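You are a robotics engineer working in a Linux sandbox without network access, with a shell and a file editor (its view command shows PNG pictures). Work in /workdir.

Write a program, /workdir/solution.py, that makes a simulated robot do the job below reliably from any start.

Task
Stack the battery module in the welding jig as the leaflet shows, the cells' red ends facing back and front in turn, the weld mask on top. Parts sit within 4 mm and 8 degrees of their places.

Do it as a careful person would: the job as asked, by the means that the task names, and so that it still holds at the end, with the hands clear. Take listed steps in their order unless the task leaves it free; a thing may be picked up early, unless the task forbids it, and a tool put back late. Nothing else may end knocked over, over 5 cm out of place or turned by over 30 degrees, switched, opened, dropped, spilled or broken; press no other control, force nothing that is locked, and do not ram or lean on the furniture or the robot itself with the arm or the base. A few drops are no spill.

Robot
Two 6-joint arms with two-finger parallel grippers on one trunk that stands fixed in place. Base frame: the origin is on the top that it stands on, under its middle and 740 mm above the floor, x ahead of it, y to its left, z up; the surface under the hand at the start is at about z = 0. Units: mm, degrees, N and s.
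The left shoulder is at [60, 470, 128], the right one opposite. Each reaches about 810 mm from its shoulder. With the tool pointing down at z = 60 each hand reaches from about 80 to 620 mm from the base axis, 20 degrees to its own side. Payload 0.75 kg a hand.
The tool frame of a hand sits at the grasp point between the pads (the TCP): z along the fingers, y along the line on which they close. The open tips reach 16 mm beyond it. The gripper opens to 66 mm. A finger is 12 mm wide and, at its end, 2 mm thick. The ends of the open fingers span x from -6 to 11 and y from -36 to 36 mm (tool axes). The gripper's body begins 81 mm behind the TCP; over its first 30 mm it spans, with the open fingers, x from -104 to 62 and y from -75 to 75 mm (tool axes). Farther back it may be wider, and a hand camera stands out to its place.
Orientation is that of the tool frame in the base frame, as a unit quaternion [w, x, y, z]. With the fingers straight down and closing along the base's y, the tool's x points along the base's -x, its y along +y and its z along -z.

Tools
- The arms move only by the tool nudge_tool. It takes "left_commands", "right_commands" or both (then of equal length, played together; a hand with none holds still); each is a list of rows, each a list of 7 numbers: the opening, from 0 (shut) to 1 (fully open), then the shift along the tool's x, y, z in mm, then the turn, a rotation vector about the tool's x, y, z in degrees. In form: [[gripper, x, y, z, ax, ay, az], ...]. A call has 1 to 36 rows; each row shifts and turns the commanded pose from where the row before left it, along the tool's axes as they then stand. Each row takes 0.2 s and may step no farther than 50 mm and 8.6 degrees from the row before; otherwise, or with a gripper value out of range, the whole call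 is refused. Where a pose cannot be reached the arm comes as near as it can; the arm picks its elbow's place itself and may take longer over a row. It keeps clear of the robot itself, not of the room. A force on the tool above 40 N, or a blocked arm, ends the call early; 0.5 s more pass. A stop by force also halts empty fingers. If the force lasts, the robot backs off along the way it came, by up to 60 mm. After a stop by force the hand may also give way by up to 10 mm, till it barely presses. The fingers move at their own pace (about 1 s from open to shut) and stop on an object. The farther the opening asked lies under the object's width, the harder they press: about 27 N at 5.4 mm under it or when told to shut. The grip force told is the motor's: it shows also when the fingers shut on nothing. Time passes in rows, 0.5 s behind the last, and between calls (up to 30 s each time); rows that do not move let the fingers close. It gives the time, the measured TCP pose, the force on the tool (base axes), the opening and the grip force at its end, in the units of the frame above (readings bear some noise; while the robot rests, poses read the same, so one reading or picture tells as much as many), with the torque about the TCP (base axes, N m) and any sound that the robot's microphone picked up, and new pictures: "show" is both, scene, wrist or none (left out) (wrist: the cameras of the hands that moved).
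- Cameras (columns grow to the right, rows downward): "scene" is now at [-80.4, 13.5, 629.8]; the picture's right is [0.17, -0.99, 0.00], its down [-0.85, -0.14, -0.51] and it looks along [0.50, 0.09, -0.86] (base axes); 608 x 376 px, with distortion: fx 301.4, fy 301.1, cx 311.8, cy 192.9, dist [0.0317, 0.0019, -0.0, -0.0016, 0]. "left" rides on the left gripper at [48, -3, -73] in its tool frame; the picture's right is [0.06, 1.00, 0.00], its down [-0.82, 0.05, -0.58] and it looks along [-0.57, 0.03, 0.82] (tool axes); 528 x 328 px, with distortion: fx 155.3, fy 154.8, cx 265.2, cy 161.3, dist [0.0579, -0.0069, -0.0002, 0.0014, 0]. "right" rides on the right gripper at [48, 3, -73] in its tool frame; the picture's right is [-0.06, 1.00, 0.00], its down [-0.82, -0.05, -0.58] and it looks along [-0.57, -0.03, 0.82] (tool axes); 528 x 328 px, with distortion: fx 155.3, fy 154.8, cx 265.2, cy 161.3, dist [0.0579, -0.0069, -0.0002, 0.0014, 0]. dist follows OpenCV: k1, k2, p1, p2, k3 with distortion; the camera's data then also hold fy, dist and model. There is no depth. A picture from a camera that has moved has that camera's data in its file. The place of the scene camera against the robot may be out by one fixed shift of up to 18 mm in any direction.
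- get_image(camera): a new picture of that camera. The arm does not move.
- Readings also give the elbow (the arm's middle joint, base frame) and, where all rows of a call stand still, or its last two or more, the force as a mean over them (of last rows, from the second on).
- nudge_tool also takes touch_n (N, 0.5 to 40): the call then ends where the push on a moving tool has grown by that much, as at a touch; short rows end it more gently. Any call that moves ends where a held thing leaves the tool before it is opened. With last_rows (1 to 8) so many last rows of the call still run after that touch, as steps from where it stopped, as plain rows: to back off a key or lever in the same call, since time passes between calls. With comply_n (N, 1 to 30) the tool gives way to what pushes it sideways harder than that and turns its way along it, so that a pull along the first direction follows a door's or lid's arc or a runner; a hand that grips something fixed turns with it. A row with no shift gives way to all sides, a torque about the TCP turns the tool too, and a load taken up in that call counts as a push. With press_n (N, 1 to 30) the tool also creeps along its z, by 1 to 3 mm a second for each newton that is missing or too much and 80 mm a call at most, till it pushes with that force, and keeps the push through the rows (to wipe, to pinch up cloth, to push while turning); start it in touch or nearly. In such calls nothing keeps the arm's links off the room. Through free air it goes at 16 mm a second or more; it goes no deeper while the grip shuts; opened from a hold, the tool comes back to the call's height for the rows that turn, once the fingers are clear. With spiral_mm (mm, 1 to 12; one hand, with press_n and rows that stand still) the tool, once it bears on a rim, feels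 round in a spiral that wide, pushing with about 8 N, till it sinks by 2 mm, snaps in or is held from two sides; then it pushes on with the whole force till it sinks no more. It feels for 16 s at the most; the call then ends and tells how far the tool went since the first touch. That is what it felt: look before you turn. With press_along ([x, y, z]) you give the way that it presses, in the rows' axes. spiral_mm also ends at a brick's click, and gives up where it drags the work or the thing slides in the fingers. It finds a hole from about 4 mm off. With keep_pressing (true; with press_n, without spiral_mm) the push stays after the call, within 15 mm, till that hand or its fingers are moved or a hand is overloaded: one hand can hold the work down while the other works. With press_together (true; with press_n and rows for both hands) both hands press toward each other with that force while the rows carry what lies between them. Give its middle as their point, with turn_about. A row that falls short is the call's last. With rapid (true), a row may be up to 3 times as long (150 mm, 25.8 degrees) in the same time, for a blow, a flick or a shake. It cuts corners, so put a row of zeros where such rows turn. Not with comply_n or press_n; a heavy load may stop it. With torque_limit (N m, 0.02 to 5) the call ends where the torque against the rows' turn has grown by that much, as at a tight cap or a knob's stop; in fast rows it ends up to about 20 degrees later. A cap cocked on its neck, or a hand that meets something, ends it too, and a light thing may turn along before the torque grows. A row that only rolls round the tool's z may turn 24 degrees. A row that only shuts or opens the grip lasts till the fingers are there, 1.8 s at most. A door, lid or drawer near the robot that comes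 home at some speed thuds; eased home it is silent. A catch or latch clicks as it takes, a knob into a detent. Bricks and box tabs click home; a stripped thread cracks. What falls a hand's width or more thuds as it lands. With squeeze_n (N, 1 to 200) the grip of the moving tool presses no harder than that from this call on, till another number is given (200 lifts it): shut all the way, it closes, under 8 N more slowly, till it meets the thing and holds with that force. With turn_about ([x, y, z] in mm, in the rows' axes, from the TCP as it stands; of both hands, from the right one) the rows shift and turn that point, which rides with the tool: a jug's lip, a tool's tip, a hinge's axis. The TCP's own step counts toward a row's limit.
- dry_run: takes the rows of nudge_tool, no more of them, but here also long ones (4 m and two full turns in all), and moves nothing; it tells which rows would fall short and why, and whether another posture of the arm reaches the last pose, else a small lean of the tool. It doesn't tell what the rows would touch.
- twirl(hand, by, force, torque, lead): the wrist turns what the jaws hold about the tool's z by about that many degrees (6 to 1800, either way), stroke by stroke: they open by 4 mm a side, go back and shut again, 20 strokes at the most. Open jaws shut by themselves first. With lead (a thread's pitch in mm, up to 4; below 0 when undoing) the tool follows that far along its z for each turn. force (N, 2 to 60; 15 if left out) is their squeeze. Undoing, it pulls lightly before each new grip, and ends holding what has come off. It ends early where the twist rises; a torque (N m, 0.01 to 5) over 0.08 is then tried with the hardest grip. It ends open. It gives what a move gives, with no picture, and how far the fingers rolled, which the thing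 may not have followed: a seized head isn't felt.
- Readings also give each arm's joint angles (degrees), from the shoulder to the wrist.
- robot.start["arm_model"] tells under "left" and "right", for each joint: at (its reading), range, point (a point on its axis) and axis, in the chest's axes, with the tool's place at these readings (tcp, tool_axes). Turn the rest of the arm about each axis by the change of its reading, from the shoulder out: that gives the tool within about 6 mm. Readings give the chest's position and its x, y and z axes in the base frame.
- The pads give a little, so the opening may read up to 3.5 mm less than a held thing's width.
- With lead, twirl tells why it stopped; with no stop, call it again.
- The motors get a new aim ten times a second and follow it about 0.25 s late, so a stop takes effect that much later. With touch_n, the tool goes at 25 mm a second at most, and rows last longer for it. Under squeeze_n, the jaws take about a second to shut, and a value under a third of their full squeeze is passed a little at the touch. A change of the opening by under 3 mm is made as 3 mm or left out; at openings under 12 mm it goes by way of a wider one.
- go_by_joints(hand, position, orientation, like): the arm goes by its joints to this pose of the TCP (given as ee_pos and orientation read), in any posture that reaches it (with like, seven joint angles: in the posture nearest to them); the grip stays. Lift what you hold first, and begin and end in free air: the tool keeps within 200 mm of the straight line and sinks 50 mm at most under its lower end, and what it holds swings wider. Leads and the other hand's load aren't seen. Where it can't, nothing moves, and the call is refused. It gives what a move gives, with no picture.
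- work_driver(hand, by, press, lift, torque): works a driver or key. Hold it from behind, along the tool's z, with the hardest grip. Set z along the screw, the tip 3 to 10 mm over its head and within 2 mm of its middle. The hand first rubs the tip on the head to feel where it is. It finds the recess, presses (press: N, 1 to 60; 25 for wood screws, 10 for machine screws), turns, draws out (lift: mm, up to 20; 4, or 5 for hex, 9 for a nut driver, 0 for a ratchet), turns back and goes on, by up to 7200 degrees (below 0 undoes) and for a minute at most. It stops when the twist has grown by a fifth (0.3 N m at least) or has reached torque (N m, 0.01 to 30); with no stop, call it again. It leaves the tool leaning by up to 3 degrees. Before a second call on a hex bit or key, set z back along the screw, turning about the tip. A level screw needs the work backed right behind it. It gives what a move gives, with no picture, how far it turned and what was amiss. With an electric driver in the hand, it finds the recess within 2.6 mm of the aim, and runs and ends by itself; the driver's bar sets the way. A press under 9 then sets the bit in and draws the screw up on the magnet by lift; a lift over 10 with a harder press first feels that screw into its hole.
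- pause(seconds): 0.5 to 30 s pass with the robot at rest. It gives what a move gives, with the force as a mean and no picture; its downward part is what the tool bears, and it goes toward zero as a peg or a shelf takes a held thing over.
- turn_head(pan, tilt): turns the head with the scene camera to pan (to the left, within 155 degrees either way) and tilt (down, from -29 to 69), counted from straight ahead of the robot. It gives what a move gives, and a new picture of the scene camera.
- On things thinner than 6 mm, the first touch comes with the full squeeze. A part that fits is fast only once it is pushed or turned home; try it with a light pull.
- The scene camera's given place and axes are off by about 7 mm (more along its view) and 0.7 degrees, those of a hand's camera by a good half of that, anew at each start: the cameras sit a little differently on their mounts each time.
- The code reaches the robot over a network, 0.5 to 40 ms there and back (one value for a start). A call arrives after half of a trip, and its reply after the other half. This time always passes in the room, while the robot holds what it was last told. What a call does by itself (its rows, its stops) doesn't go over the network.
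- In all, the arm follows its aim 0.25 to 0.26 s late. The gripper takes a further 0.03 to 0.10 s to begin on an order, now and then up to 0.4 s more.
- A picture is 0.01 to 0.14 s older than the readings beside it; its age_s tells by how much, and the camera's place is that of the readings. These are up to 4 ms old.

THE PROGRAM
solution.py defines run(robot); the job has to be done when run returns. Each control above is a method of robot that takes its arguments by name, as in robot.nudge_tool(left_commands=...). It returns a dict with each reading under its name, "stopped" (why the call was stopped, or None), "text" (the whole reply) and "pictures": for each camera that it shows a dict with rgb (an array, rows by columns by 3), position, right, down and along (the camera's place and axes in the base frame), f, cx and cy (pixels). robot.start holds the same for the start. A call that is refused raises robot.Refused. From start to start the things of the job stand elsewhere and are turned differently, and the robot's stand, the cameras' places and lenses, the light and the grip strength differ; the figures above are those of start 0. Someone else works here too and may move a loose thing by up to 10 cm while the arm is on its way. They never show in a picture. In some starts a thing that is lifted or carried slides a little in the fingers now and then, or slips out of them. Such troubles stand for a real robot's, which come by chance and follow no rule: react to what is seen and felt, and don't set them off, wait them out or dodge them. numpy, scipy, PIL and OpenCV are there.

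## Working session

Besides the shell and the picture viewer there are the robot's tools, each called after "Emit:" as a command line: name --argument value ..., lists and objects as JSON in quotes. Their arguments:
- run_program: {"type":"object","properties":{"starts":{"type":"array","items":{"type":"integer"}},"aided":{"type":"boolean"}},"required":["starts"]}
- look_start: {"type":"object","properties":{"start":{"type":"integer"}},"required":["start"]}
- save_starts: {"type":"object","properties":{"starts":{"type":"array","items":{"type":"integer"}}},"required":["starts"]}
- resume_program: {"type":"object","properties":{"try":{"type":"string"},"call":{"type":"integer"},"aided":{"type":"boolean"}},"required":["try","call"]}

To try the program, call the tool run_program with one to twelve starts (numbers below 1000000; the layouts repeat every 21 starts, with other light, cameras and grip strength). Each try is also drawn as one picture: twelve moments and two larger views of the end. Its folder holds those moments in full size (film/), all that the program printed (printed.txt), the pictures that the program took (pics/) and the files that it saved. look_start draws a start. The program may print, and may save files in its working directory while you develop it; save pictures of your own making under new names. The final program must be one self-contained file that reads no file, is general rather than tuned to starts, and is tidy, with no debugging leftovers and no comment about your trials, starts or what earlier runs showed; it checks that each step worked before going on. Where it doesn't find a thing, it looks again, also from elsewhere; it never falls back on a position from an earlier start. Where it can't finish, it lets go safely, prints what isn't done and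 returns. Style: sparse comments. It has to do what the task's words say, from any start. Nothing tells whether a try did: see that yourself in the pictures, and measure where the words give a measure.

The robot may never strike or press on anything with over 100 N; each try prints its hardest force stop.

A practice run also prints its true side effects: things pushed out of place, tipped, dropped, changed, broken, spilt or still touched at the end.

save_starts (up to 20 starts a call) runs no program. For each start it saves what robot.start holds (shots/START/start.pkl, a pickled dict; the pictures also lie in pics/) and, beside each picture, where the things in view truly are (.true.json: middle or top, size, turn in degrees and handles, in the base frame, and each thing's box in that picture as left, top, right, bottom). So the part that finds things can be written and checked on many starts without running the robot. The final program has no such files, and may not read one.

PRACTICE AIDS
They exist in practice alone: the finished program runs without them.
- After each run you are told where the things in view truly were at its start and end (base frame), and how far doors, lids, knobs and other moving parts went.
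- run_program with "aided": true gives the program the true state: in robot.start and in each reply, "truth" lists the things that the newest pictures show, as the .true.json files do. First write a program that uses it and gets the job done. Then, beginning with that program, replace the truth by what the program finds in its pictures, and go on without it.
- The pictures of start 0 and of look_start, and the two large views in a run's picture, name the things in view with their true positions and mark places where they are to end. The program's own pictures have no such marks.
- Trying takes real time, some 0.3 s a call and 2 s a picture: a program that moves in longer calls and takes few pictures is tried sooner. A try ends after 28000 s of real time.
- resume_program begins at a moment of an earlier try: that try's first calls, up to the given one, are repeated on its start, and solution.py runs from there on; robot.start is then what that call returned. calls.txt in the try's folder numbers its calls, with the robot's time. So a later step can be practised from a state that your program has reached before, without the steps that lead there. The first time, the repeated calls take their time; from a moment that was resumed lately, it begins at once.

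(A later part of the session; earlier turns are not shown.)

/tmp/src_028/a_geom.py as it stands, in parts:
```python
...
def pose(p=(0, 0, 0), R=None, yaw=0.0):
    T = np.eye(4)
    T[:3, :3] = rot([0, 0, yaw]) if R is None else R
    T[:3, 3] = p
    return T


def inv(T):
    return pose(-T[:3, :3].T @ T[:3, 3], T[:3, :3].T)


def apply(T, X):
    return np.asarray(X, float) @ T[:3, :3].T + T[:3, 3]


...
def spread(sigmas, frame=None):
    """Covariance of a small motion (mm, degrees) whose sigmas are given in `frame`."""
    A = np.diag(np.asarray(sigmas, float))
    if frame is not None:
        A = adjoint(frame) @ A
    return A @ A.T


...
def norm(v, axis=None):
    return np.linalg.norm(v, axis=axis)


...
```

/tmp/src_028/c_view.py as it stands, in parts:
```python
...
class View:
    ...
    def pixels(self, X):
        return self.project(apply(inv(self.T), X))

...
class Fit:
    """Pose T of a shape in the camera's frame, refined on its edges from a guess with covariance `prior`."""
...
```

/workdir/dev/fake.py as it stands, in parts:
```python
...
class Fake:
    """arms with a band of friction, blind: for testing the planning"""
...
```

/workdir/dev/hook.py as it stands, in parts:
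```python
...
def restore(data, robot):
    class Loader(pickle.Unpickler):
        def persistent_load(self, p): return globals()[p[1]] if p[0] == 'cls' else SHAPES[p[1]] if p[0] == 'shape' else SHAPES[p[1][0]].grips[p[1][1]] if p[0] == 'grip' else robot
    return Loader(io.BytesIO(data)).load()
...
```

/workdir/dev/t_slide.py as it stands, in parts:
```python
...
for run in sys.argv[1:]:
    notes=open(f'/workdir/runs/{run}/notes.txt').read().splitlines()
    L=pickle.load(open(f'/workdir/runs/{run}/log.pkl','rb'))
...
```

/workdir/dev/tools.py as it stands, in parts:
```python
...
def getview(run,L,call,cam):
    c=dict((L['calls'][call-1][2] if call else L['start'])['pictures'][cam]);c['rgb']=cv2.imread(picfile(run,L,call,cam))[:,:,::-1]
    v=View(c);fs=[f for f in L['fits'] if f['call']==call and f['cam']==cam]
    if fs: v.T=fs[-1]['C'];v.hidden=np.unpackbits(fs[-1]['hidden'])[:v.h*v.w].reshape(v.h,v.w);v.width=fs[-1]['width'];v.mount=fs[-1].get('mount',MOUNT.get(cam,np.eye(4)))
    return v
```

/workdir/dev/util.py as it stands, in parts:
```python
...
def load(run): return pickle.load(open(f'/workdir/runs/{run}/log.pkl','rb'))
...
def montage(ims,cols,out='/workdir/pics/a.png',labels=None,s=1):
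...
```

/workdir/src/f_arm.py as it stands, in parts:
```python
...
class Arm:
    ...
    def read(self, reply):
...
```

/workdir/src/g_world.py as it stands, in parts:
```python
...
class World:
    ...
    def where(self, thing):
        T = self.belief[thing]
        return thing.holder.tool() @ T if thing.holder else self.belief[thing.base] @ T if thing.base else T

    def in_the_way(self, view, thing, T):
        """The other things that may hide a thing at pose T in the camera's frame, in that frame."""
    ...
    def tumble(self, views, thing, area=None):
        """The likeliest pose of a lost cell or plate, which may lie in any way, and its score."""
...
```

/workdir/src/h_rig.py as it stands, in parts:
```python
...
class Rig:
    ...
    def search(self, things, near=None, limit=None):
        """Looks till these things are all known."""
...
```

```bash
cd /workdir; cat src/d_models.py; sed -n 1,200p src/b_shape.py | head -150
```

```text
# ---------------------------------------------------------------- the things of the job
# Each is modelled as it lies in the jig: x to the back, y to the left, z up from its underside.

PITCH, PIN_Y, STUD_X = 32.3, 113.05, 18.0
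FLOOR, WALL_TOP, POST_TOP, PIN_TOP = 12.0, 70.6, 120.0, 160.0
TABLE_HALF = 605.0
BAYS = PITCH * np.arange(2.5, -3, -1)
SLOTS = PITCH * np.arange(2, -3, -1)
TRAY_SPOTS = [(x, y) for x in (-52, 52) for y in (-62, 0, 62)]
RACK_SPOTS = [(0, y) for y in (-72, -36, 0, 36, 72)]
DOWN = np.diag([-1.0, 1, -1])
TIPS = np.array([5, 0, 16.0])
PADS = pose(TIPS - [0, 0, 4])


class Grip:
    """A way to hold a shape: the tool's pose T in its frame, and the fingers' openings.

    A skew grip, for tight spots, comes in rolled and turned, at the pose `approach`, and lets the closing fingers turn the part.
    A rescue grip is for a part that has fallen over."""

    def __init__(self, T, cost, thick, gap, release, roll=0, yaw=0, rescue=False):
        tips = pose(apply(T, TIPS))
        self.T, self.approach = T, tips @ pose(R=rot([0, 0, yaw]) @ T[:3, :3] @ rot([roll, 0, 0])) @ pose(-TIPS)
        self.skew, self.rescue, self.lean = np.hypot(roll, yaw), rescue, tilt_of(T @ pose(R=DOWN))
        self.cost, self.rise = cost + abs(roll) / 3 + abs(yaw) / 6, 12 if self.skew else 30
        self.thick, self.least, self.gap, self.release = thick, max(thick - 4.5, .6), gap, release

    def way_in(self, T):
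        """For a part at pose T: the tool's pose, and the direction it comes from in the base and in the part's frame."""
        if not self.rescue:
            return flat(T) @ self.approach, UP, UP
        tool = T @ self.approach
        up = unit(UP - tool[2, 1] * tool[:3, 1])
        return tool, up, up @ T[:3, :3]


def grips(closing, tips, leans, spots=(0,), cost=0, **details):
    return [Grip(pose([0, spot, tips + 5 * abs(np.sin(lean * RAD))], rot([0, 0, closing + flip]) @ rot([0, -lean, 0]) @ DOWN) @ pose(-TIPS),
                 cost + abs(lean) / 8 + abs(spot) / 20, **details) for lean in leans for flip in (0, 180) for spot in spots]


def rescue_grips(closing, spots, beyond, cost=0, **details):
    """Grips from all round a closing axis (0 for x, 1 for y, 2 for z), with the fingertips so far beyond a spot."""
    y = np.eye(3)[closing]
    z = np.roll(y, 1)
    ways = []
    for angle, flip, spot, reach in itertools.product(range(0, 360, 15), (0, 180), spots, beyond):
        T = pose(spot, rot(angle * y) @ np.c_[np.cross(y, z), y, z] @ rot([0, 0, flip])) @ pose(reach * UP - TIPS)
        lean = tilt_of(T @ pose(R=DOWN))
        ways.append(Grip(T, cost + min(lean / 30, 3) ** 2 - (reach - max(beyond)) / 3, rescue=True, **details))
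    return ways


def link_grips():
    along, across = dict(thick=10, gap=24, release=16), dict(thick=14.8, gap=26, release=20, cost=4)
    ways = grips(0, 5, range(-30, 31, 10), **along) + grips(90, 7, range(-30, 31, 10), **across)
    for roll, yaw in itertools.product(range(-21, 22, 7), range(-30, 31, 10)):
        if roll or yaw:
            skew = dict(leans=range(-35, 56, 5), roll=roll, yaw=yaw)
            ways += grips(0, 5 + abs(roll) / 6, **along, **skew) + grips(90, 7 + abs(roll) / 22, **across, **skew)
    ways += rescue_grips(1, [(0, 0, 9), (0, 0, 11)], (0, 2), **along) + rescue_grips(0, [(0, 0, 7.5)], (0, 2), **across)
    ways += rescue_grips(2, [(0, 0, 7.5)], (0, 2), **across) + rescue_grips(1, [(0, 0, 1)], (1, 4, 7), 2, thick=48, gap=60, release=56)
    return sorted(ways, key=lambda grip: grip.cost)


LINK_GRIPS = link_grips()


def jig_shape():
    s = Shape()
    inner, slot, groove, post = 28.9, 2.25, 33.8, 96.3
    s.block(-54.4, 54.4, -150, 150, 0, FLOOR, step=5, bevel=.8)
    for e in (-1, 1):
        s.block(-40, 40, e * post, e * 125.5, FLOOR, POST_TOP, step=4, bevel=.8)
        s.rod(0, e * PIN_Y, POST_TOP + 3, PIN_TOP - 7, 3.95, DARK)
        s.solid(-2.8, 2.8, e * PIN_Y - 2.8, e * PIN_Y + 2.8, POST_TOP, PIN_TOP)
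        s.line((e * 40, -post, WALL_TOP), (e * 40, post, WALL_TOP), (e, 0, 1), step=4)
        s.solid(e * groove, e * 40, -post, post, FLOOR, WALL_TOP)
        s.line((-inner, e * post, FLOOR), (inner, e * post, FLOOR), (0, e, 0), BRIGHT, step=4)
        for y0, y1 in zip([*(SLOTS + slot), -post], [post, *(SLOTS - slot)]):
            s.solid(e * inner, e * 40, y0, y1, FLOOR, WALL_TOP)
            s.line((e * inner, y0, WALL_TOP), (e * inner, y1, WALL_TOP), (-e, 0, 1))
        for y in SLOTS:
            for o in (-1, 1):
                a = (e * inner, y + o * slot, WALL_TOP)
                s.line(a, (e * groove, *a[1:]), (0, -o, 0), BRIGHT, trim=1.2)
                s.line(a, (*a[:2], FLOOR + 8), (0, -o, 0), BRIGHT, step=5)
            s.line((e * groove, y - slot, WALL_TOP), (e * groove, y + slot, WALL_TOP), (-e, 0, 0), BRIGHT)
    return s.done()


def plate_shape():
    s = Shape(2.5)
    s.solid(-33, 33, -1.5, 1.5, 0, 102)
    for e in (-1, 1):
        for o in (-1, 1):
            s.line((e * 33, o * 1.5, 0), (e * 33, o * 1.5, 102), (e, o, 0), bevel=.5)
            s.line((-33, o * 1.5, 51 + 51 * e), (33, o * 1.5, 51 + 51 * e), (0, o, e), bevel=.5)
            s.line((e * 33, -.3, 51 + 51 * o), (e * 33, .3, 51 + 51 * o), (e, 0, o), WARM if o < 0 else ANY, weight=6)
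    s.paint(lambda x, y, z: ('yellow', True))
    openings = dict(leans=(0, 10, 20, -10), thick=3, gap=20, release=13)
    ways = grips(0, 69, **openings) + grips(0, 80, cost=3, **openings)
    ways += rescue_grips(1, [(0, 0, 96)], (6, 14, 24), thick=3, gap=14, release=13)
    return s.done(period=180, need=.36, grips=ways)


def cell_shape():
    s = Shape()
    s.block(-28, 28, -13.8, 13.8, 0, 108.6, foot=True, bevel=2, trim=3)
    s.rect(10, 26.1, -11.75, 11.75, 108.8, RED)
    for x in (-STUD_X, STUD_X):
        s.ring(x, 0, 113.2, 6.6, BRIGHT, n=18)
        s.solid(x - 2.2, x + 2.2, -2.2, 2.2, 108, 120)
    s.ring(0, 0, 109, 4.1, BRIGHT, n=10)
    s.paint(lambda x, y, z: ('blue', True) if z < 80 or abs(y) > 13 else ('red', True) if x > 10 else ('blue', False))
    openings = dict(leans=(0, 10, 18), spots=(-1.5, 1.5), thick=56, gap=66, release=66)
    ways = [g for tips, cost in ((77, 0), (83, 2), (90, 4)) for g in grips(90, tips, cost=cost, **openings)]
    wide, narrow = dict(thick=56, gap=66, release=66), dict(thick=27.6, gap=42, release=38)
    for z, cost in ((65, 0), (85, 0), (45, 0), (25, 4), (98, 4)):
        ways += rescue_grips(0, [(0, 0, z)], (3, 9), cost, **wide) + rescue_grips(1, [(0, 0, z)], (-12, 3, 12), cost, **narrow)
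    return s.done(grips=ways, lies=[(90, 0, 0), (0, 90, 0)])


def carrier_shape():
    s = Shape()
    s.solid(-30, 30, -124.6, 124.6, 0, 3)
    s.rect(-30, 30, -124.6, 124.6, 3, WARM, step=5)
    s.block(-5.1, 5.1, -102, 102, 3, 12.8, step=6)
    for e in (-1, 1):
        s.ring(0, e * PIN_Y, 3, 4.2, WARM, True, 10)
        s.ring(-STUD_X, e * PIN_Y, 4, 6.7, WARM, True, 12)
        s.block(8.5, 28.1, e * 103.7, e * 122.5, 3, 7.6, DARK if e > 0 else RED)
        s.mark((14, 22), (e * 109, e * 117), 7, 'dark' if e > 0 else 'red', .15)
        for y in BAYS:
            s.ring(e * STUD_X, y, 3, 8.25, WARM, True)
    for k, y in enumerate(SLOTS):
        e = 1 if k % 2 else -1
        s.block(e * 5.1, e * 29.3, y - 1.1, y + 1.1, 3, 9.2)
    s.mark((-22, 0, 22), (-97, *SLOTS, 97), 4, 'orange', .7)
    s.mark((-39, 39), np.linspace(-110, 110, 6), 3, 'orange', -.5)
    s.mark((-15, 15), (-134, 134), 3, 'orange', -.3)
    return s.done(grips=grips(90, 5.5, (0, 10, 20, 28, -10, -20), (-14, 14), thick=10.2, gap=24, release=16.5))


def mask_shape():
    s = Shape()
    s.solid(-29.2, 29.2, -124.6, 124.6, 16.4, 20.4)
    s.rect(-29.2, 29.2, -124.6, 124.6, 20.4, WARM, step=5)
    s.block(-6.7, 6.7, -29.5, 29.5, 20.4, 43.5, DARK, bevel=2)
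    for e in (-1, 1):
        s.ring(0, e * PIN_Y, 20.4, 3.9, WARM, True, 10)
        s.solid(e * 12, e * 24, -87, 87, 0, 16.4)
        for y in BAYS:
            s.ring(e * STUD_X, y, 20.4, 4.05, WARM, True, 10)
    s.mark((-22, 0, 22), (-117, -97, -65, 65, 97, 117), 20.4, 'yellow', .8)
    s.mark([0], (-20, 0, 20), 40, 'dark', .2)
    s.mark((-39, 39), np.linspace(-110, 110, 6), 20.4, 'yellow', -.5)
    s.mark((-15, 15), (-134, 134), 20.4, 'yellow', -.3)
    ways = grips(90, 26, (0, 10, 20, 28, -10, -20), (0, -12, 12), thick=13.4, gap=36, release=26)
    return s.done(period=180, need=.38, grips=ways)


def link_shape(knob=None):
    s = Shape(1.5)
    s.solid(-7.4, 7.4, -24, 24, 0, 2)
    s.rect(-7.4, 7.4, -24, 24, 1.8, trim=1)
    s.rect(-6.8, 6.8, -23.4, 23.4, 0, trim=1)
    s.block(-7.4, 7.4, -5, 5, 2, 15, {'dark': DARK, 'red': RED, None: ANY}[knob], trim=1, bevel=.5)
    for e in (-1, 1):
        s.ring(0, e * PITCH / 2, 1.8, 4.25, hole=True)
        s.ring(0, e * PITCH / 2, .2, 4.25, hole=True)
    if knob:
        s.mark((-5, 5), (-21, -11, 11, 21), 2, 'orange', .7)
        s.mark((-3, 3), [0], 12, knob, .5)
        s.mark((-22, 22), (-16, 16), 2, 'orange', -.8)
        s.mark([0], (-36, 36), 2, 'orange', -.4)
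    else:
        s.mark((-4, 4), (-19, -10, 10, 19), 2, 'busy', .7)
        s.mark((-4, 4), [0], 10, 'busy', .3)
        s.mark((-26, 26), (-20, 0, 20), 2, 'busy', -.5)
        s.mark((-6, 6), (-50, -38, 38, 50), 2, 'busy', -.7)
        s.mark([0], (-10, 0, 10), 4, 'orange', -1)
    return s.done(period=180, need=.3, grips=LINK_GRIPS, lies=[(0, 90, 0), (0, 180, 0), (145.6, 0, 0)])


def tray_shape():
    s = Shape(5)
    s.block(-92, 92, -92, 92, 0, 20, DARK, foot=True, bevel=1)
    s.mark((-85, 0, 85), (-85, 85), 18, 'dark', .3)
    s.mark((-102, 102), (-70, 0, 70), 10, 'dark', -.2)
    s.mark((-70, 0, 70), (-102, 102), 10, 'dark', -.2)
    for x, y in TRAY_SPOTS:
        s.mark((x - 18, x + 18), [y], 45, 'blue', .08)
        s.mark((x + 13, x + 23), (y - 9, y + 9), 113, 'red', .1)
    return s.done(holds=('cell', TRAY_SPOTS, 5))


def rack_shape():
    s = Shape(4)
    s.block(-40, 40, -92, 92, 0, 30, DARK, foot=True, bevel=.5)
    s.mark((-36, 36), (-86, -54, -18, 18, 54, 86), 12, 'dark', .3)
    s.mark((-50, 50), (-70, 0, 70), 5, 'dark', -.2)
    s.mark((-25, 25), (-102, 102), 5, 'dark', -.2)
    for x, y in RACK_SPOTS:
        s.mark((-28, 0, 28), [y], 103, 'yellow', .1)
        s.mark((-28, 28), [y], 40, 'yellow', .06)
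        s.mark((-42, 42), [y], 112, 'yellow', -.05)
    return s.done(period=180, holds=('plate', RACK_SPOTS, 6))


def leaflet_shape():
    s = Shape(10)
    s.line((0, -211.5, 5), (0, 211.5, 5), (-1, 0, 0), BRIGHT)
    s.line((151.5, -211.5, 266), (151.5, 211.5, 266), (0, 0, 1), BRIGHT)
    for e in (-1, 1):
        s.line((0, e * 211.5, 5), (151.5, e * 211.5, 266), (0, e, 0), BRIGHT)
    for z in range(0, 280, 20):
        s.solid(.577 * z - 4, 220, -220, 220, z, z + 20)
    return s.done(hollow=True)


def table_shape():
    """The table from the middle of its back edge, with the wall behind it and limits to both sides."""
    s = Shape(12)
    s.solid(-15, 200, -900, 900, 0, 900)
    for e in (-1, 1):
        s.line((0, e * 260, 0), (0, e * 590, 0), (1, 0, 0), BRIGHT)
        s.line((0, e * TABLE_HALF, 0), (-380, e * TABLE_HALF, 0), (0, e, 0), BRIGHT)
        s.solid(-900, 0, e * (TABLE_HALF + 130), e * 900, 0, 900)
    return s.done(hollow=True)


def stand_shape():
    s = Shape()
    drums = [(0, 0, 49, 38), (0, 0, 32, 100)] + [(60, y, r, z) for y in (-470, 470) for r, z in ((110, 12), (66, 80), (50, 160))]
    for x, y, r, z in drums:
        for a, b in ((r, .42 * r), (.42 * r, r), (.76 * r, .76 * r)):
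            s.solid(x - a, x + a, y - b, y + b, 0, z)
    for z in range(100, 500, 80):
        s.solid(-.2 * z - 10, 36 - .2 * z, -18, 18, z, z + 80)
    for y in (-470, 470):
        s.solid(-150, 60, y - 55, y + 55, 0, 80)
    return s.done()


def foot_gap(X):
    """How far points are sideways from the foot of the nearer arm. It overhangs the table, so flat parts may lie under it."""
    return np.hypot(X[:, 0] - 60, np.abs(X[:, 1]) - 470) - 118


SHAPES = {'jig': jig_shape(), 'plate': plate_shape(), 'cell': cell_shape(), 'carrier': carrier_shape(), 'mask': mask_shape(),
          'link': link_shape(), 'black link': link_shape('dark'), 'red link': link_shape('red'),
          'tray': tray_shape(), 'rack': rack_shape(), 'leaflet': leaflet_shape(), 'table': table_shape(), 'stand': stand_shape()}


# ---------------------------------------------------------------- shapes

ANY, BRIGHT, DARK, WARM, RED = range(5)
CHANNEL = np.array([[0, 0, 0], [.4, .4, .2], [-.4, -.4, -.2], [.7, .4, -1.1], [1.2, -1.2, 0]], np.float32)


class Shape:
    """A rigid model: edge samples and coloured marks to look for, and solid boxes that hide and block."""

    def __init__(self, step=3.0):
        self.step = step
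        self.rows, self.solids, self.marks, self.skin = [], [], [], []

    def count(self, n):
        return int(n) + 2

    def line(self, a, b, out=(0, 0, 0), kind=ANY, trim=1.5, step=None, weight=1.0, bevel=0.0):
        a, b = np.array(a, float), np.array(b, float)
        length = norm(b - a)
        t = (b - a) / length
        trim = min(trim, length / 3)
        for s in np.linspace(trim, length - trim, self.count((length - 2 * trim) / (step or self.step))):
            self.rows.append([*(a + s * t), *t, *out, kind, weight, bevel])

    def ring(self, x, y, z, r, kind=ANY, hole=False, n=14, weight=1.0):
        side = -1 if hole else 1
        for a in (np.arange(n) + .5) * 2 * np.pi / n:
            c, s = np.cos(a), np.sin(a)
            self.rows.append([x + r * c, y + r * s, z, -s, c, 0, side * c, side * s, 0, kind, weight, 0])

    def rect(self, x0, x1, y0, y1, z, kind=ANY, up=0, **kw):
        for x, o in ((x0, -1), (x1, 1)):
            self.line((x, y0, z), (x, y1, z), (o, 0, up), kind, **kw)
        for y, o in ((y0, -1), (y1, 1)):
            self.line((x0, y, z), (x1, y, z), (0, o, up), kind, **kw)

    def rod(self, x, y, z0, z1, r, kind=ANY):
        for z in np.linspace(z0, z1, self.count((z1 - z0) / self.step)):
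            for side in (-r, r):
                self.rows.append([x, y, z, 0, 0, 1, 0, 0, 0, kind, 1, side])

    def solid(self, x0, x1, y0, y1, z0, z1):
        self.solids.append([[min(x0, x1), min(y0, y1), z0], [max(x0, x1), max(y0, y1), z1]])

    def block(self, x0, x1, y0, y1, z0, z1, kind=ANY, foot=False, **kw):
        (x0, x1), (y0, y1) = sorted((x0, x1)), sorted((y0, y1))
        self.solid(x0, x1, y0, y1, z0, z1)
        self.rect(x0, x1, y0, y1, z1, kind, 1, **kw)
        if foot:
            self.rect(x0, x1, y0, y1, z0, kind, -1, **kw)
        if z1 - z0 > 8:
            for x, ox in ((x0, -1), (x1, 1)):
                for y, oy in ((y0, -1), (y1, 1)):
                    self.line((x, y, z0), (x, y, z1), (ox, oy, 0), kind, **kw)

    def mark(self, xs, ys, z, tint, weight):
        """Points that show this tint (or, with a weight below 0, do not)."""
        self.marks += [(x, y, z, tint, weight / (len(xs) * len(ys))) for x in xs for y in ys]

    def paint(self, colour):
        """Covers the first box with patches, seen from its middle; `colour` gives the tint of a place and whether it shows."""
        low, high = np.array(self.solids[0])
        size, self.middle = high - low, (low + high) / 2
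        for axis, side in itertools.product(range(3), (-1, 1)):
            normal, counts = side * np.eye(3)[axis], np.where(np.arange(3) == axis, 1, np.ceil(size / 14)).astype(int)
            for cell in np.ndindex(*counts):
                point = ((np.array(cell) + .5) / counts - .5 + normal / 2) * size
                self.skin.append((point, normal * np.prod(size / counts) / size[axis], *colour(*point + self.middle)))

    def resting(self, turn):
        """The pose in which the shape, turned so, lies on the table with its middle over the origin."""
        X = self.corners.reshape(-1, 3) @ rot(turn).T
        return pose(-np.r_[(X.min(0) + X.max(0))[:2] / 2, X[:, 2].min()], rot(turn))

    def done(self, period=360, grips=(), holds=None, hollow=False, need=.42, lies=()):
        r = np.array(self.rows, float).reshape(-1, 12)
        self.point, self.along, self.out = r[:, :3], r[:, 3:6], r[:, 6:9]
        self.kind, self.weight, self.radius = r[:, 9].astype(int), r[:, 10], r[:, 11]
        self.boxes = np.array(self.solids, float).reshape(-1, 2, 3)
        self.corners = np.stack([self.boxes[:, list(c), [0, 1, 2]] for c in np.ndindex(2, 2, 2)], 1)
        x, y, self.top = self.boxes[:, 1].max(0, initial=0)
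        self.foot = np.array([(a, b, 0) for a in (-x, x) for b in (-y, y)])
        self.rests = [np.eye(4), *map(self.resting, lies)]
        self.period, self.grips, self.holds, self.hollow, self.need = period, grips, holds, hollow, need
        return self


def blocked(eye, X, boxes, grow=-0.25):
    """Which of the sight lines from eye to X pass through one of the boxes."""
    if not len(boxes) or not len(X):
        return np.zeros(len(X), bool)
    d = X - eye
    k = (1 / np.where(np.abs(d) < 1e-6, 1e-6, d))[:, None]
    a, b = (boxes[:, 0] - grow - eye) * k, (boxes[:, 1] + grow - eye) * k
    near, far = np.minimum(a, b).max(2), np.maximum(a, b).min(2)
    return ((near < far) & (far > 0) & (near < 1)).any(1)
```

```bash
cd /workdir; cat dev/core.py | head -80; ls runs/031_start59/pics | awk -F_ '$1+0>=430 && $1+0<=480' | grep png
```

```text
import sys,pickle,json,time,glob
sys.path.insert(0,'/workdir/dev')
for f in sorted(glob.glob('/workdir/src/*.py')): exec(compile(open(f).read(),f,'exec'))
exec(open("/workdir/dev/hook.py").read())
from util import load,pics,montage,zoom,start,plot
np.set_printoptions(precision=2,suppress=True,linewidth=200)
exec(open('/workdir/dev/tools.py').read())
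442_left.png
444_left.png
453_left.png
```

```bash
cd /workdir; cat dev/tools.py; cat dev/hook.py; cat dev/t_mc.py
```

```text
def draw(view,fits,s=3,crop=None,guess=False):
    im=np.clip(view.rgb,0,255).astype('uint8').copy()
    im[view.hidden>0]=im[view.hidden>0]//2+np.array([0,50,0],'uint8')
    im=cv2.resize(im,None,fx=s,fy=s,interpolation=cv2.INTER_CUBIC)
    for f in fits:
        if guess:
            for u in Edges(view,f.shape,f.guess,f.others).uv: cv2.circle(im,tuple(np.round((u+.5)*s-.5).astype(int).tolist()),0,(0,255,255),-1)
        if not hasattr(f,'edges'): continue
        for u,r in zip(f.edges.uv,f.offset):
            c=(255,0,0) if np.isnan(r) else (0,200,0) if abs(r)<.5 else (255,0,255)
            cv2.circle(im,tuple(np.round((u+.5)*s-.5).astype(int).tolist()),1,c,-1)
    if crop: im=im[int(crop[1]*s):int((crop[1]+crop[3])*s),int(crop[0]*s):int((crop[0]+crop[2])*s)]
    return im
def geomfit(build,g,free,items,iters=4,verbose=True,reach=2.5):
    """items: list of [view,T,prior,others]; joint refinement of geometry parameters and poses (priors stay at the first T)"""
    counts=[];orig=Shape.count
    def rec(self,n): c=orig(self,n);counts.append(c);return c
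    g=dict(g);T0=[it[1] for it in items]
    for it in range(iters):
        counts.clear();Shape.count=rec;S=build(g);dS=[]
        for k in free:
            c=iter(counts);Shape.count=lambda self,n:next(c)
            dS.append(build({**g,k:g[k]+.01}))
        Shape.count=orig
        H=np.eye(len(free))*.02;b=np.zeros(len(free));fits=[]
        for item,Tp in zip(items,T0):
            v,T,prior,others=item[:4]
            f=Fit(v,S,Tp,prior,others,wide=True);fits.append(f)
            if f.score<.15: continue
            item[1]=f.T;e=Edges(v,S,f.T,others);d,sure=e.match(np.full(len(e.uv),reach if it<iters-2 else 1.5))
            Jg=[]
            for s2 in dS:
                dX=(s2.point-S.point)[e.idx]/.01;dr=(s2.radius-S.radius)[e.idx]/.01
                rad=S.radius[e.idx];dX=dX+(e.X-S.point[e.idx])*(dr/np.where(rad==0,1,rad))[:,None]
                Jg.append((e.J[:,:3]*dX).sum(1))
            Jg=np.array(Jg).T;w=e.weight*sure/(1+(d/.6)**2);w*=min(1,150/w.sum())/.49
            info=np.linalg.inv(prior+1e-8*np.eye(6));x0=untwist(inv(Tp)@f.T)
            A=e.J.T@(e.J*w[:,None])+info;B=e.J.T@(Jg*w[:,None])
            H+=Jg.T@(Jg*w[:,None])-B.T@np.linalg.solve(A,B);b+=Jg.T@(w*d)-B.T@np.linalg.solve(A,e.J.T@(w*d)-info@x0)
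        x=np.linalg.solve(H,b);sd=np.sqrt(np.diag(np.linalg.inv(H)))
        for k,dx in zip(free,x): g[k]+=dx
        if verbose and it in(0,iters-1): print(' '.join(f'{k}={g[k]:.2f}({s:.2f})' for k,s in zip(free,sd)));print('  scores',np.array([f.score for f in fits]))
    return g,fits
def views():
    out={}
    for k,d in pickle.load(open('/workdir/dev/views.pkl','rb')).items():
        v=View.__new__(View);v.__dict__=d;out[k]=v
    return out
def ortho(v,T,z,w,h,s):
    """top-down resampling about frame T at height z; image right=-y, up=+x"""
    a,b=np.meshgrid(-(np.arange(w*s)/s-w/2),-(np.arange(h*s)/s-h/2));X=apply(T,np.stack([b,a,a*0+z],-1))
    im=np.clip(cv2.remap(v.rgb,v.pixels(X).astype('float32'),None,cv2.INTER_CUBIC),0,255).astype('uint8')
    for y in range(-(w//20)*10,w//2,10): cv2.line(im,(int((w/2-y)*s),0),(int((w/2-y)*s),10 if y%50 else 20),(255,0,255),1)
    for x in range(-(h//20)*10,h//2,10): cv2.line(im,(0,int((h/2-x)*s)),(10 if x%50 else 20,int((h/2-x)*s)),(255,0,255),1)
    return im
def tri(*obs):
    A=np.zeros((3,3));b=np.zeros(3)
    for v,uv in obs:
        d=v.rays(uv)[0];d/=norm(d);P=np.eye(3)-np.outer(d,d);A+=P;b+=P@v.T[:3,3]
    return np.linalg.solve(A,b)
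def showfits(run,ids,s=2,crop=None,cols=2):
    L=load(run);ims=[];lab=[]
    for i in ids:
        f=L['fits'][i];fn=[picfile(run,L,f['call'],f['cam'])]
        im=cv2.resize(cv2.imread(fn[0])[:,:,::-1],None,fx=s,fy=s,interpolation=cv2.INTER_CUBIC)
        if 'uv' in f:
            for u,r in zip(f['uv'],f['offset']):
                c=(255,0,0) if np.isnan(r) else (0,220,0) if abs(r)<.5 else (255,0,255)
                cv2.circle(im,tuple(np.round((u+.5)*s-.5).astype(int).tolist()),1,c,-1)
        if crop: im=im[int(crop[1]*s):int((crop[1]+crop[3])*s),int(crop[0]*s):int((crop[0]+crop[2])*s)]
        ims.append(im);lab.append(f"{i} call {f['call']} {f['kind']} {f['score']:.2f}")
    montage(ims,min(cols,len(ims)),labels=lab)
def picfile(run,L,call,cam):
    if call==0: return f'/workdir/runs/{run}/pics/000_{cam}.png'
    n=sum(cam in c[2]['pictures'] for c in L['calls'][:call])
    fs=sorted(glob.glob(f'/workdir/runs/{run}/pics/*_{cam}.png'),key=lambda f:int(f.split('/')[-1].split('_')[0]))
    total=sum(cam in c[2]['pictures'] for c in L['calls'])
    return fs[len(fs)-total+n-1]
def getview(run,L,call,cam):
    c=dict((L['calls'][call-1][2] if call else L['start'])['pictures'][cam]);c['rgb']=cv2.imread(picfile(run,L,call,cam))[:,:,::-1]
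    v=View(c);fs=[f for f in L['fits'] if f['call']==call and f['cam']==cam]
    if fs: v.T=fs[-1]['C'];v.hidden=np.unpackbits(fs[-1]['hidden'])[:v.h*v.w].reshape(v.h,v.w);v.width=fs[-1]['width'];v.mount=fs[-1].get('mount',MOUNT.get(cam,np.eye(4)))
    return v
import pickle, time, traceback, os
np.set_printoptions(precision=1, suppress=True, linewidth=200)
CALLS, NOTES, FITS, ARMS = [], [], [], []
def note(*a):
    s = f'{len(CALLS)} ' + ' '.join(f'{x:.2f}' if isinstance(x, (float, np.floating)) else str(x) for x in a)
    NOTES.append(s)
def note_fit(view, thing, fit):
    d = untwist(inv(fit.guess) @ fit.T)
    r = dict(call=view.call, cam=getattr(view.source, 'hand', 'scene'), kind=thing.kind, held=bool(thing.holder), score=fit.score, seen=fit.seen, T=fit.T, guess=fit.guess,
             prior=fit.prior, cov=fit.cov, C=view.T.copy(), width=view.width, mount=view.mount, others=[(next(k for k, v in SHAPES.items() if v is s), T) for s, T in fit.others],
             hidden=np.packbits(view.hidden))
    if hasattr(fit, 'edges'): r.update(uv=fit.edges.uv.astype('float32'), offset=fit.offset.astype('float32'))
    FITS.append(r)
    note('  fit', len(FITS) - 1, thing.kind, 'held' if thing.holder else '', fit.score, int(fit.seen), d, 'chi', float(np.sqrt(d @ np.linalg.solve(fit.prior, d))))
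def note_arm(arm):
    ARMS.append(dict(call=len(CALLS), hand=arm.hand, q=arm.q.copy(), command=np.array(arm.command), side=arm.side.copy(), band=arm.band.copy(), tool=arm.tool()))
import io
class Saver(pickle.Pickler):
    def persistent_id(self, o):
        if isinstance(o, type) and globals().get(o.__name__) is o: return ('cls', o.__name__)
        if isinstance(o, Shape): return ('shape', next(k for k, v in SHAPES.items() if v is o))
        if isinstance(o, Grip): return ('grip', next((k, v.grips.index(o)) for k, v in SHAPES.items() if o in v.grips))
        if isinstance(o, Recorder) or type(o).__name__ == 'Fake': return ('robot', 0)
def checkpoint(job):
    f = io.BytesIO(); Saver(f).dump(job); STATES[len(CALLS)] = f.getvalue(); note('checkpoint', len(job.todo))
def restore(data, robot):
    class Loader(pickle.Unpickler):
        def persistent_load(self, p): return globals()[p[1]] if p[0] == 'cls' else SHAPES[p[1]] if p[0] == 'shape' else SHAPES[p[1][0]].grips[p[1][1]] if p[0] == 'grip' else robot
    return Loader(io.BytesIO(data)).load()
STATES = {}
class Recorder:
    def __init__(self, robot):
        self.inner, self.start, self.Refused = robot, robot.start, robot.Refused
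    def __getattr__(self, name):
        f = getattr(self.inner, name)
        def call(**k):
            r = f(**k)
            d = {a: b for a, b in r.items() if a not in ('pictures',)}
            d['pictures'] = {c: {a: b for a, b in p.items() if a != 'rgb'} for c, p in r.get('pictures', {}).items()}
            CALLS.append((name, k, d))
            if r.get('stopped'): note('STOPPED', r['stopped'])
            return r
        return call
def dev_run(robot, main):
    t = time.time(); c = time.process_time()
    try:
        main(Recorder(robot))
    except Exception:
        note(traceback.format_exc()); print(traceback.format_exc()[-120:])
    print('calls', len(CALLS), 'wall', int(time.time() - t), 'cpu', int(time.process_time() - c))
    open('notes.txt', 'w').write('\n'.join(NOTES) + '\n')
    start = dict(robot.start); start['pictures'] = {c: {a: b for a, b in p.items() if a != 'rgb'} for c, p in start.get('pictures', {}).items()}
    pickle.dump(dict(calls=CALLS, fits=FITS, arms=ARMS, start=start, states=STATES), open('log.pkl', 'wb'))
from fake import *
import core,fake
def middle(t): return getattr(t.shape,'middle',np.array([0,0,7.]))
def getjob(run,left):
    L=load(run);fake.start=lambda i:L['start'];r=Fake(0)
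    for c,s in L['states'].items():
        job=restore(s,r)
        if len(job.todo)==left: break
    else: return None
    r.body=job.body;r.dry=0;job.tested={}
    for t in job.world.things: t.tried=[]
    for a in job.arms: r.q[a.hand]=a.q.copy();r.c[a.hand]=np.array(a.command);a.parked=True
    return job
def sim(job,t,place,log):
    w=job.world
    def pick(arm,th,g):
        log.append(f'{arm.hand[0]}{g.lean:.0f}/{g.thick:.0f}{"s" if g.skew else ""}')
        job.belief.set(th,inv(g.T),SURE);th.holder,th.base,arm.held,arm.grip=arm,None,th,g
    def put(arm,p,turn=0):
        th=arm.held;th.holder=arm.held=None;th.place=p;w.locate(th,p.T@pose(yaw=turn),ROUGH,p.base);log.append('J' if p is place else f'({p.T[0,3]:.0f},{p.T[1,3]:.0f},t{tilt_of(p.T):.0f})')
    job.pick,job.put=pick,put
    for k in range(6):
        try: job.bring([t],place)
        except Trouble as e: log.append('!'+str(e)[:12]);return False
        if t.place is place: return True
    return False
def drop(job,t,rng,rests):
    w=job.world;a=w.where(t)[:2,3];b=job.belief[job.jig][:2,3];room=Room(w,[t]);balls=shape_balls(t.shape)
    while True:
        p=a+(b-a)*rng.uniform(0,1)+rng.normal(size=2)*70
        R=pose(yaw=rng.uniform(0,360))@rests[rng.integers(len(rests))]
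        T=pose([*(p-apply(R,middle(t))[:2]),0])@R
        if room.clearance(T,balls,floor=False)>2 and p[0]>-20 and foot_gap(apply(T,balls[:,:3])).min()>-5: return T
if __name__=='__main__':
    kind=sys.argv[1];n=int(sys.argv[2]);seed=int(sys.argv[3]);only=[int(x) for x in sys.argv[4:]]
    runs=['028_start%d'%i for i in(43,49,69,72,54,68,60,61,57)];ok=0
    for i in only or range(n):
        rng=np.random.default_rng(seed*1000+i);run=runs[i%len(runs)]
        job=getjob(run,int(rng.integers(*{'cell':(10,16),'link':(4,9)}[kind])));w=job.world
        t=next((t for t in w.known() if t.kind==kind and not t.done),None)
        if not t: continue
        T=drop(job,t,rng,t.shape.rests[kind=='cell':]);w.locate(t,T,ROUGH);t.handled=True
        log=[];t0=time.time();res=sim(job,t,job.todo[0][1],log);ok+=res
        print(i,run[9:],apply(T,middle(t)).round(),T[:3,2].round(1),'OK' if res else 'FAIL',' '.join(log),'dry',job.robot.dry,f'{time.time()-t0:.0f}s',flush=True)
    print(ok)
```

```bash
cd /workdir/dev; cat > t_a.py <<'E'
from core import *
run='031_start59';L=load(run)
ims=[]
for call,(n,k,d) in enumerate(L['calls'],1):
    if 452<=call<=476 and d['pictures']:
        cam=list(d['pictures'])[0];print(call,cam,np.array(d['pictures'][cam]['position']))
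        v=getview(run,L,call,cam);im=np.clip(v.rgb,0,255).astype('uint8')
        u=v.pixels(np.array([[150,20,40.]]))[0];print(u)
        x,y=int(np.clip(u[0]-80,0,v.w-160)),int(np.clip(u[1]-70,0,v.h-140))
        ims.append(cv2.resize(im[y:y+140,x:x+160],None,fx=2.5,fy=2.5,interpolation=cv2.INTER_CUBIC))
montage(ims,4)
E
python t_a.py
```

```text
456 right [128.2  -7.4 236.4]
[250.97 120.47]
459 left [141.6  53.3 379.3]
[264.84  55.49]
462 right [ 118.6 -155.2  319.6]
[267.33  39.41]
465 left [240.4 131.6 319.9]
[262.23  13.9 ]
467 scene [-77.2  -0.  631.7]
[303.59 241.95]
469 left [ 90.8 117.5 277.7]
[300.06  68.81]
472 right [  87.7 -107.1  279.2]
[227.35  45.82]
475 left [250.8  19.3 246. ]
[264.07   4.08]
```

View /workdir/pics/a.png

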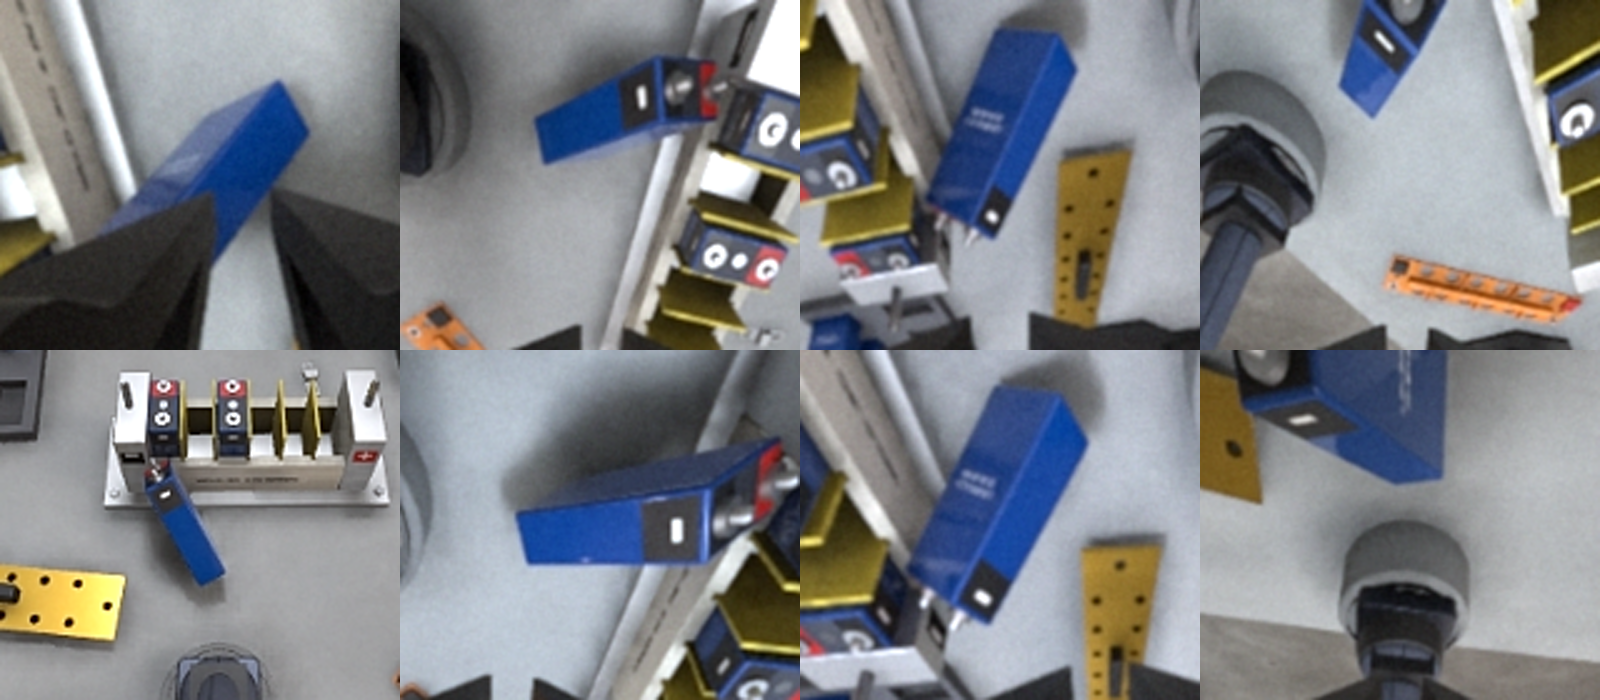

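```bash
cd /workdir; ls dev; grep -l " tumble " runs/*/notes.txt | tr '\n' ' '; echo; grep -h -B3 " tumble " runs/0{2[4-9],3}*/notes.txt | grep -c tumble; cat dev/x_drop.py; cat dev/x_par.py
```

```text
an7.pkl
an7.py
an7b.py
an7c.py
an7d.py
ba0.py
ba1.py
core.py
d.py
ed.py
ex_lib.py
ex_lib2.py
fake.py
g_cell.py
g_fing.py
g_jig.py
g_leaf.py
g_parts.py
g_plate.py
hook.py
jig.pkl
kin.py
mkres.py
mkviews.py
n.sh
off.py
pall.sh
sf.py
sum.sh
t_a.py
t_arr.py
t_base.py
t_base2.py
t_dbg.py
t_dry.py
t_dry2.py
t_dry3.py
t_dry4.py
t_flip.py
t_held.py
t_held2.py
t_held3.py
t_hit.py
t_leaf.py
t_links.py
t_mc.py
t_mv.py
t_one.py
t_oor.py
t_plan.py
t_prof.py
t_q.py
t_sag.py
t_sag2.py
t_sag3.py
t_slide.py
t_stop.py
t_sw.py
t_sw2.py
t_sw3.py
t_sweep.py
t_table.py
t_why.py
tools.py
util.py
views.pkl
x_drop.py
x_dry.py
x_fric.py
x_hard.py
x_par.py
x_prof.py
x_res.py
x_set.py
x_spiral.py
x_sq.py
x_sq2.py
runs/026_start10/notes.txt runs/026_start18/notes.txt runs/028_start31/notes.txt runs/031_start59/notes.txt 
38
def drop(job, arm, rng, tilt, shift, up):
    a = rng.uniform(0, 2 * np.pi); T = arm.tool(); p = apply(T, TIPS)
    for k in range(20):
        G = pose(p + [*rng.uniform(-shift, shift, 2), rng.uniform(*up)], rot(np.array([np.cos(a), np.sin(a), 0]) * rng.uniform(*tilt) * (1 - k / 20))) @ pose(-p) @ T
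        a += 1
        if arm.joints_for(G, arm.q) is not None and job.clearance(arm)(G) > 5 and not job.cramped(arm, arm.joints_for(G, arm.q)): break
    job.drive(arm, G)
    note('DROP', arm.held.kind, untwist(job.world.where(arm.held)))
    arm.set_opening(min(66, arm.width + 10)); arm.set_opening(0)
    t = Trouble('dropped'); job.recover(t)

def rescue(job, t, place):
    pending = None
    for _ in range(8):
        try:
            if pending: job.recover(pending); pending = None
            if t.lost: job.refind(t)
            if t.lost: note('RESULT lost', t.kind); return
            note('STATE', t.kind, untwist(job.world.where(t)), tilt_of(job.world.where(t)))
            if upright(job.world.where(t)): note('RESULT upright', t.kind); return
            job.bring([t], place)
        except Trouble as e:
            note('TROUBLE', e); pending = e
    note('RESULT failed', t.kind)

def real_run(robot):
    job = Job(robot); job.survey(); w = job.world; job.todo = job.steps()
    rng = np.random.default_rng(int(robot.start['left_ee_pos'][0] * 10) + SEED)
    for kind in KINDS:
        checkpoint(job)
        try:
            ways = sorted(((x, t) for t in w.known() if t.kind == kind and not t.handled for x in job.takes(t, w.where(t))[:1]), key=lambda x: x[0][0])
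            if not ways: continue
            (_, arm, grip), t = ways[0]
            job.pick(arm, t, grip)
            drop(job, arm, rng, *{'cell': ((0, 25), 20, (0, 25)), 'plate': ((0, 12), 15, (0, 25))}.get(kind, ((35, 75), 10, (30, 60))))
            checkpoint(job)
            rescue(job, t, next(p for k, p in job.todo if k == kind))
        except Trouble as e:
            note('TROUBLE outer', e); job.recover(e)
    job.withdraw()
SEED=0;KINDS=['cell','link','cell','black link','link','cell','red link']
```

```bash
cd /workdir/dev; cp -r ../src /tmp/src_031; cat > t_tum.py <<'E'
from core import *
import re,fake
from fake import Fake
def cases(runs):
    for run in runs:
        L=load(run);lines=open(f'/workdir/runs/{run}/notes.txt').read().split('\n');last=0
        for i,l in enumerate(lines):
            if ' leads ' in l: last=int(l.split()[0])
            if ' tumble ' not in l: continue
            call=int(l.split()[0]);fs=[f for f in L['fits'] if f['kind']=='cell' and last<f['call']<=call]
            if not fs: continue
            c=max(k for k in L['states'] if k<=call);fake.start=lambda i:L['start'];job=restore(L['states'][c],Fake(0));w=job.world
            t=next((t for t in w.things if t.kind=='cell' and t.lost),None)
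            if not t:
                p=[m for m in lines[:i] if ' carry cell' in m][-1];p=np.array(re.search(r'\[(.*?)\]',p)[1].split(),float)[:2]
                t=min((t for t in w.things if t.kind=='cell'),key=lambda t:norm(w.where(t)[:2,3]-p));t.lost=True
            seen={};[seen.setdefault(f['call'],f) for f in fs]
            views=[]
            for k in sorted(seen):
                v=getview(run,L,k,seen[k]['cam']);v.T=seen[k]['C'];views.append(v)
            m=re.search(r'\[(.*?)\]',[x for x in lines[:i] if ' leads ' in x][-1])
            yield run,call,job,t,views,np.array(m[1].split(),float),l
if __name__=='__main__':
    for run,call,job,t,views,p,l in cases(sys.argv[1:]):
        w=job.world;area=np.repeat(p,2)+np.tile([-1,1],2)*110;t0=time.time()
        score,T=w.tumble(views,t,tuple(area));dt=time.time()-t0
        pr=spread([3]*6,pose(t.shape.middle))+spread([2,2,2,.7,.7,.7])
        fits=[Fit(v,t.shape,inv(v.T)@T,pr,w.in_the_way(v,t,inv(v.T)@T)) for v in views]
        print(run[4:],re.sub(' +',' ',l)[:60],'|',f'{score:.2f}',apply(T,t.shape.middle).round(),T[2,:3].round(1),' '.join(f'{f.score:.2f}/{f.seen:.0f}' for f in fits),f'{dt:.1f}s',flush=True)
E
python t_tum.py 026_start10 026_start18 028_start31 031_start59
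```

```text
start10 74 tumble 0.47 True [297.8 320. 125.6] [-0.4 0.2 0.9] | 0.40 [288. 333.  92.] [-0.6 -0.4  0.7] 0.04/133 0.14/97 0.08/123 2.5s
start10 82 tumble 0.55 True [287.4 341.2 75.3] [-0.8 -0.2 0.5] | 0.54 [293. 343.  87.] [-0.7 -0.4  0.5] 0.05/149 0.05/126 0.18/106 2.5s
start10 103 tumble 0.34 True [ 495.9 -613.8 120.2] [-0.3 0. 0.9] | 0.44 [ 491. -639.   55.] [ 0.5  0.8 -0. ] 0.22/140 0.00/85 0.00/0 2.6s
start10 111 tumble 0.47 True [ 362.1 -644.1 31.1] [-0.9 0.3 0. ] | 0.82 [ 361. -649.   38.] [ 0.8 -0.6  0.1] 0.39/75 0.25/94 0.28/108 2.5s
start10 130 tumble 0.26 True [235.8 370.3 62.3] [-0.9 -0. 0.4] | 0.47 [272. 337.  63.] [-0.7 -0.5  0.4] 0.02/154 0.08/94 0.08/87 2.4s
start10 140 tumble 0.32 True [265.4 361.3 122.2] [-0.7 0.1 0.7] | 0.35 [280. 370. 107.] [-0.7 -0.1  0.7] 0.04/152 0.07/178 0.00/85 2.3s
start18 210 tumble 0.48 False [319. 315.4 57.6] [0. 0.6 0.8] | 0.48 [320. 319.  59.] [0.  0.6 0.8] 0.54/72 0.64/86 0.61/79 2.3s
start18 260 tumble 0.34 True [344.7 319.9 91.2] [-0.5 -0. 0.9] | 0.37 [342. 314.  90.] [-0.4 -0.1  0.9] 0.20/120 0.17/128 0.10/142 2.5s
start18 268 tumble 0.39 True [ 171.1 -608.5 116.8] [-0.7 0.3 0.7] | 0.57 [ 190. -619.   86.] [-0.7  0.3  0.7] 0.36/171 0.35/120 0.05/116 2.5s
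start18 290 tumble 0.34 True [ 423.3 -618.9 153.6] [0. 0.1 1. ] | 0.32 [ 387. -627.   77.] [-0.5 -0.8 -0.2] 0.05/129 0.04/85 0.02/29 2.5s
start18 298 tumble 0.56 True [ 340. -644.2 31.7] [ 0.9 -0.4 0. ] | 0.84 [ 336. -645.   41.] [ 0.3 -1.   0. ] 0.40/122 0.45/120 0.19/110 2.4s
start18 332 tumble 0.47 True [ 195.5 -621.8 105.5] [-0.7 0.3 0.7] | 0.62 [ 255. -685.   33.] [-0.9  0.3 -0. ] 0.42/58 0.02/91 0.01/76 2.6s
start18 477 tumble 0.36 True [211.4 316.3 136.5] [-0.2 0.4 0.9] | 0.38 [209. 315. 113.] [-0.4 -0.3  0.9] 0.23/174 0.12/160 0.06/102 2.5s
start18 485 tumble 0.28 True [ 113.8 -597.8 152. ] [-0. 0.3 0.9] | 0.54 [ 179. -608.  116.] [-0.6  0.3  0.8] 0.33/189 0.08/119 0.05/101 2.5s
start18 500 tumble 0.31 True [324.3 346.9 141.1] [-0.2 -0.1 1. ] | 0.32 [312. 350.  80.] [-0.8  0.   0.6] 0.04/144 0.02/107 0.11/102 2.6s
start18 509 tumble 0.25 True [ 362.6 -602.3 139.9] [ 0.1 -0. 1. ] | 0.33 [ 368. -609.   82.] [-0.5 -0.8  0.3] 0.04/173 0.03/108 0.01/30 2.5s
start18 519 tumble 0.67 True [ 321.3 -643.1 31.5] [ 0.9 -0.4 0. ] | 0.78 [ 314. -647.   67.] [ 0.7 -0.7  0. ] 0.31/78 0.02/116 0.05/106 2.5s
start18 536 tumble 0.32 True [175.9 328.8 77.7] [-0.8 -0.3 0.4] | 0.50 [206. 310.  74.] [0.5 0.3 0.8] 0.62/149 0.54/169 0.57/102 2.5s
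start18 546 tumble 0.33 True [224.9 373.5 101.2] [-0.6 0.3 0.8] | 0.31 [322. 349. 100.] [-0.9 -0.2  0.3] 0.12/116 0.12/132 0.00/49 2.4s
start18 556 tumble 0.43 True [ 197.9 -619.9 100.4] [-0.7 0.2 0.7] | 0.57 [ 199. -654.   66.] [-0.8  0.4  0.4] 0.06/122 0.13/117 0.05/110 2.3s
start31 486 tumble 0.84 False [99.3 71.7 26.9] [-1. -0. -0.] | 0.83 [98. 69. 31.] [-1.   0.   0.1] 0.62/106 0.67/106 0.71/99 2.4s
start59 465 tumble 0.62 True [130.6 20.4 58. ] [-0.9 0.1 0.5] | 0.49 [145.  42.  68.] [-0.4 -0.4  0.8] 0.15/133 0.14/138 0.32/81 2.2s
start59 475 tumble 0.51 True [143.5 25.1 76.7] [-0.3 0.1 0.9] | 0.36 [205.   8. 148.] [-0.5 -0.2  0.9] 0.20/121 0.14/198 0.08/106 2.1s
start59 496 tumble 0.39 True [ 527.2 -636.7 63.3] [-0.9 0.1 0.4] | 0.39 [ 489. -642.   79.] [ 0.6  0.8 -0. ] 0.30/101 0.00/89 0.00/8 2.3s
start59 504 tumble 0.45 False [ 352.1 -645.7 28.4] [-1. 0. 0.] | 0.71 [ 357. -658.   32.] [ 0.8 -0.6  0. ] 0.55/53 0.24/94 0.32/102 2.4s
start59 804 tumble 0.30 True [183.9 -15. 145.3] [0.2 0.4 0.9] | 0.30 [186. -23. 151.] [0.1 0.6 0.8] 0.18/112 0.14/110 0.08/187 2.3s
start59 826 tumble 0.37 True [ 511.5 -565.5 122.4] [-0.4 -0.2 0.9] | 0.45 [ 493. -647.   35.] [ 0.4  0.9 -0.1] 0.51/113 0.22/71 0.00/0 2.4s
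start59 834 tumble 0.34 True [ 371.5 -581.5 97.4] [-0.9 0.1 0.5] | 0.71 [ 371. -652.   22.] [ 0.3 -0.9  0. ] 0.50/57 0.44/127 0.26/91 2.3s
start59 845 tumble 0.31 True [177.8 -36.3 160.4] [-0.2 0.5 0.8] | 0.34 [174. -14. 151.] [-0.1  0.   1. ] 0.00/0 0.21/77 0.19/114 2.3s
start59 869 tumble 0.27 True [182.1 -2.3 156.6] [ 0.2 -0.4 0.9] | 0.36 [177.   5. 139.] [-0.4  0.2  0.9] 0.18/150 0.15/140 0.04/88 2.4s
start59 882 tumble 0.56 True [172.3 4.8 47.2] [-0.9 -0.2 0.3] | 0.55 [172.   2.  52.] [-0.9 -0.2  0.4] 0.29/70 0.29/86 0.10/105 2.4s
start59 892 tumble 0.29 True [182.2 -17.5 141.5] [0.2 0.4 0.9] | 0.29 [183. -17. 144.] [0.2 0.4 0.9] 0.17/95 0.12/156 0.07/140 2.3s
start59 916 tumble 0.36 True [ 298.9 -641.9 171.7] [0.1 0.1 1. ] | 0.46 [ 283. -635.  195.] [-0.1  0.1  1. ] 0.18/200 0.00/79 0.06/79 2.2s
start59 944 tumble 0.28 True [152.3 15.6 62.3] [-0.7 -0.3 0.6] | 0.21 [170. -11. 171.] [ 0.3 -0.2  0.9] 0.18/100 0.16/147 0.05/124 2.4s
start59 960 tumble 0.30 True [188.2 -12.1 168.1] [ 0.5 -0. 0.9] | 0.25 [202. -19. 180.] [-0.5  0.4  0.8] 0.18/113 0.19/75 0.07/108 2.2s
start59 972 tumble 0.49 False [180.6 -11.3 29.7] [0.7 0.8 0. ] | 0.49 [177. -13.  32.] [0.8 0.6 0. ] 0.50/112 0.56/80 0.62/51 2.3s
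```

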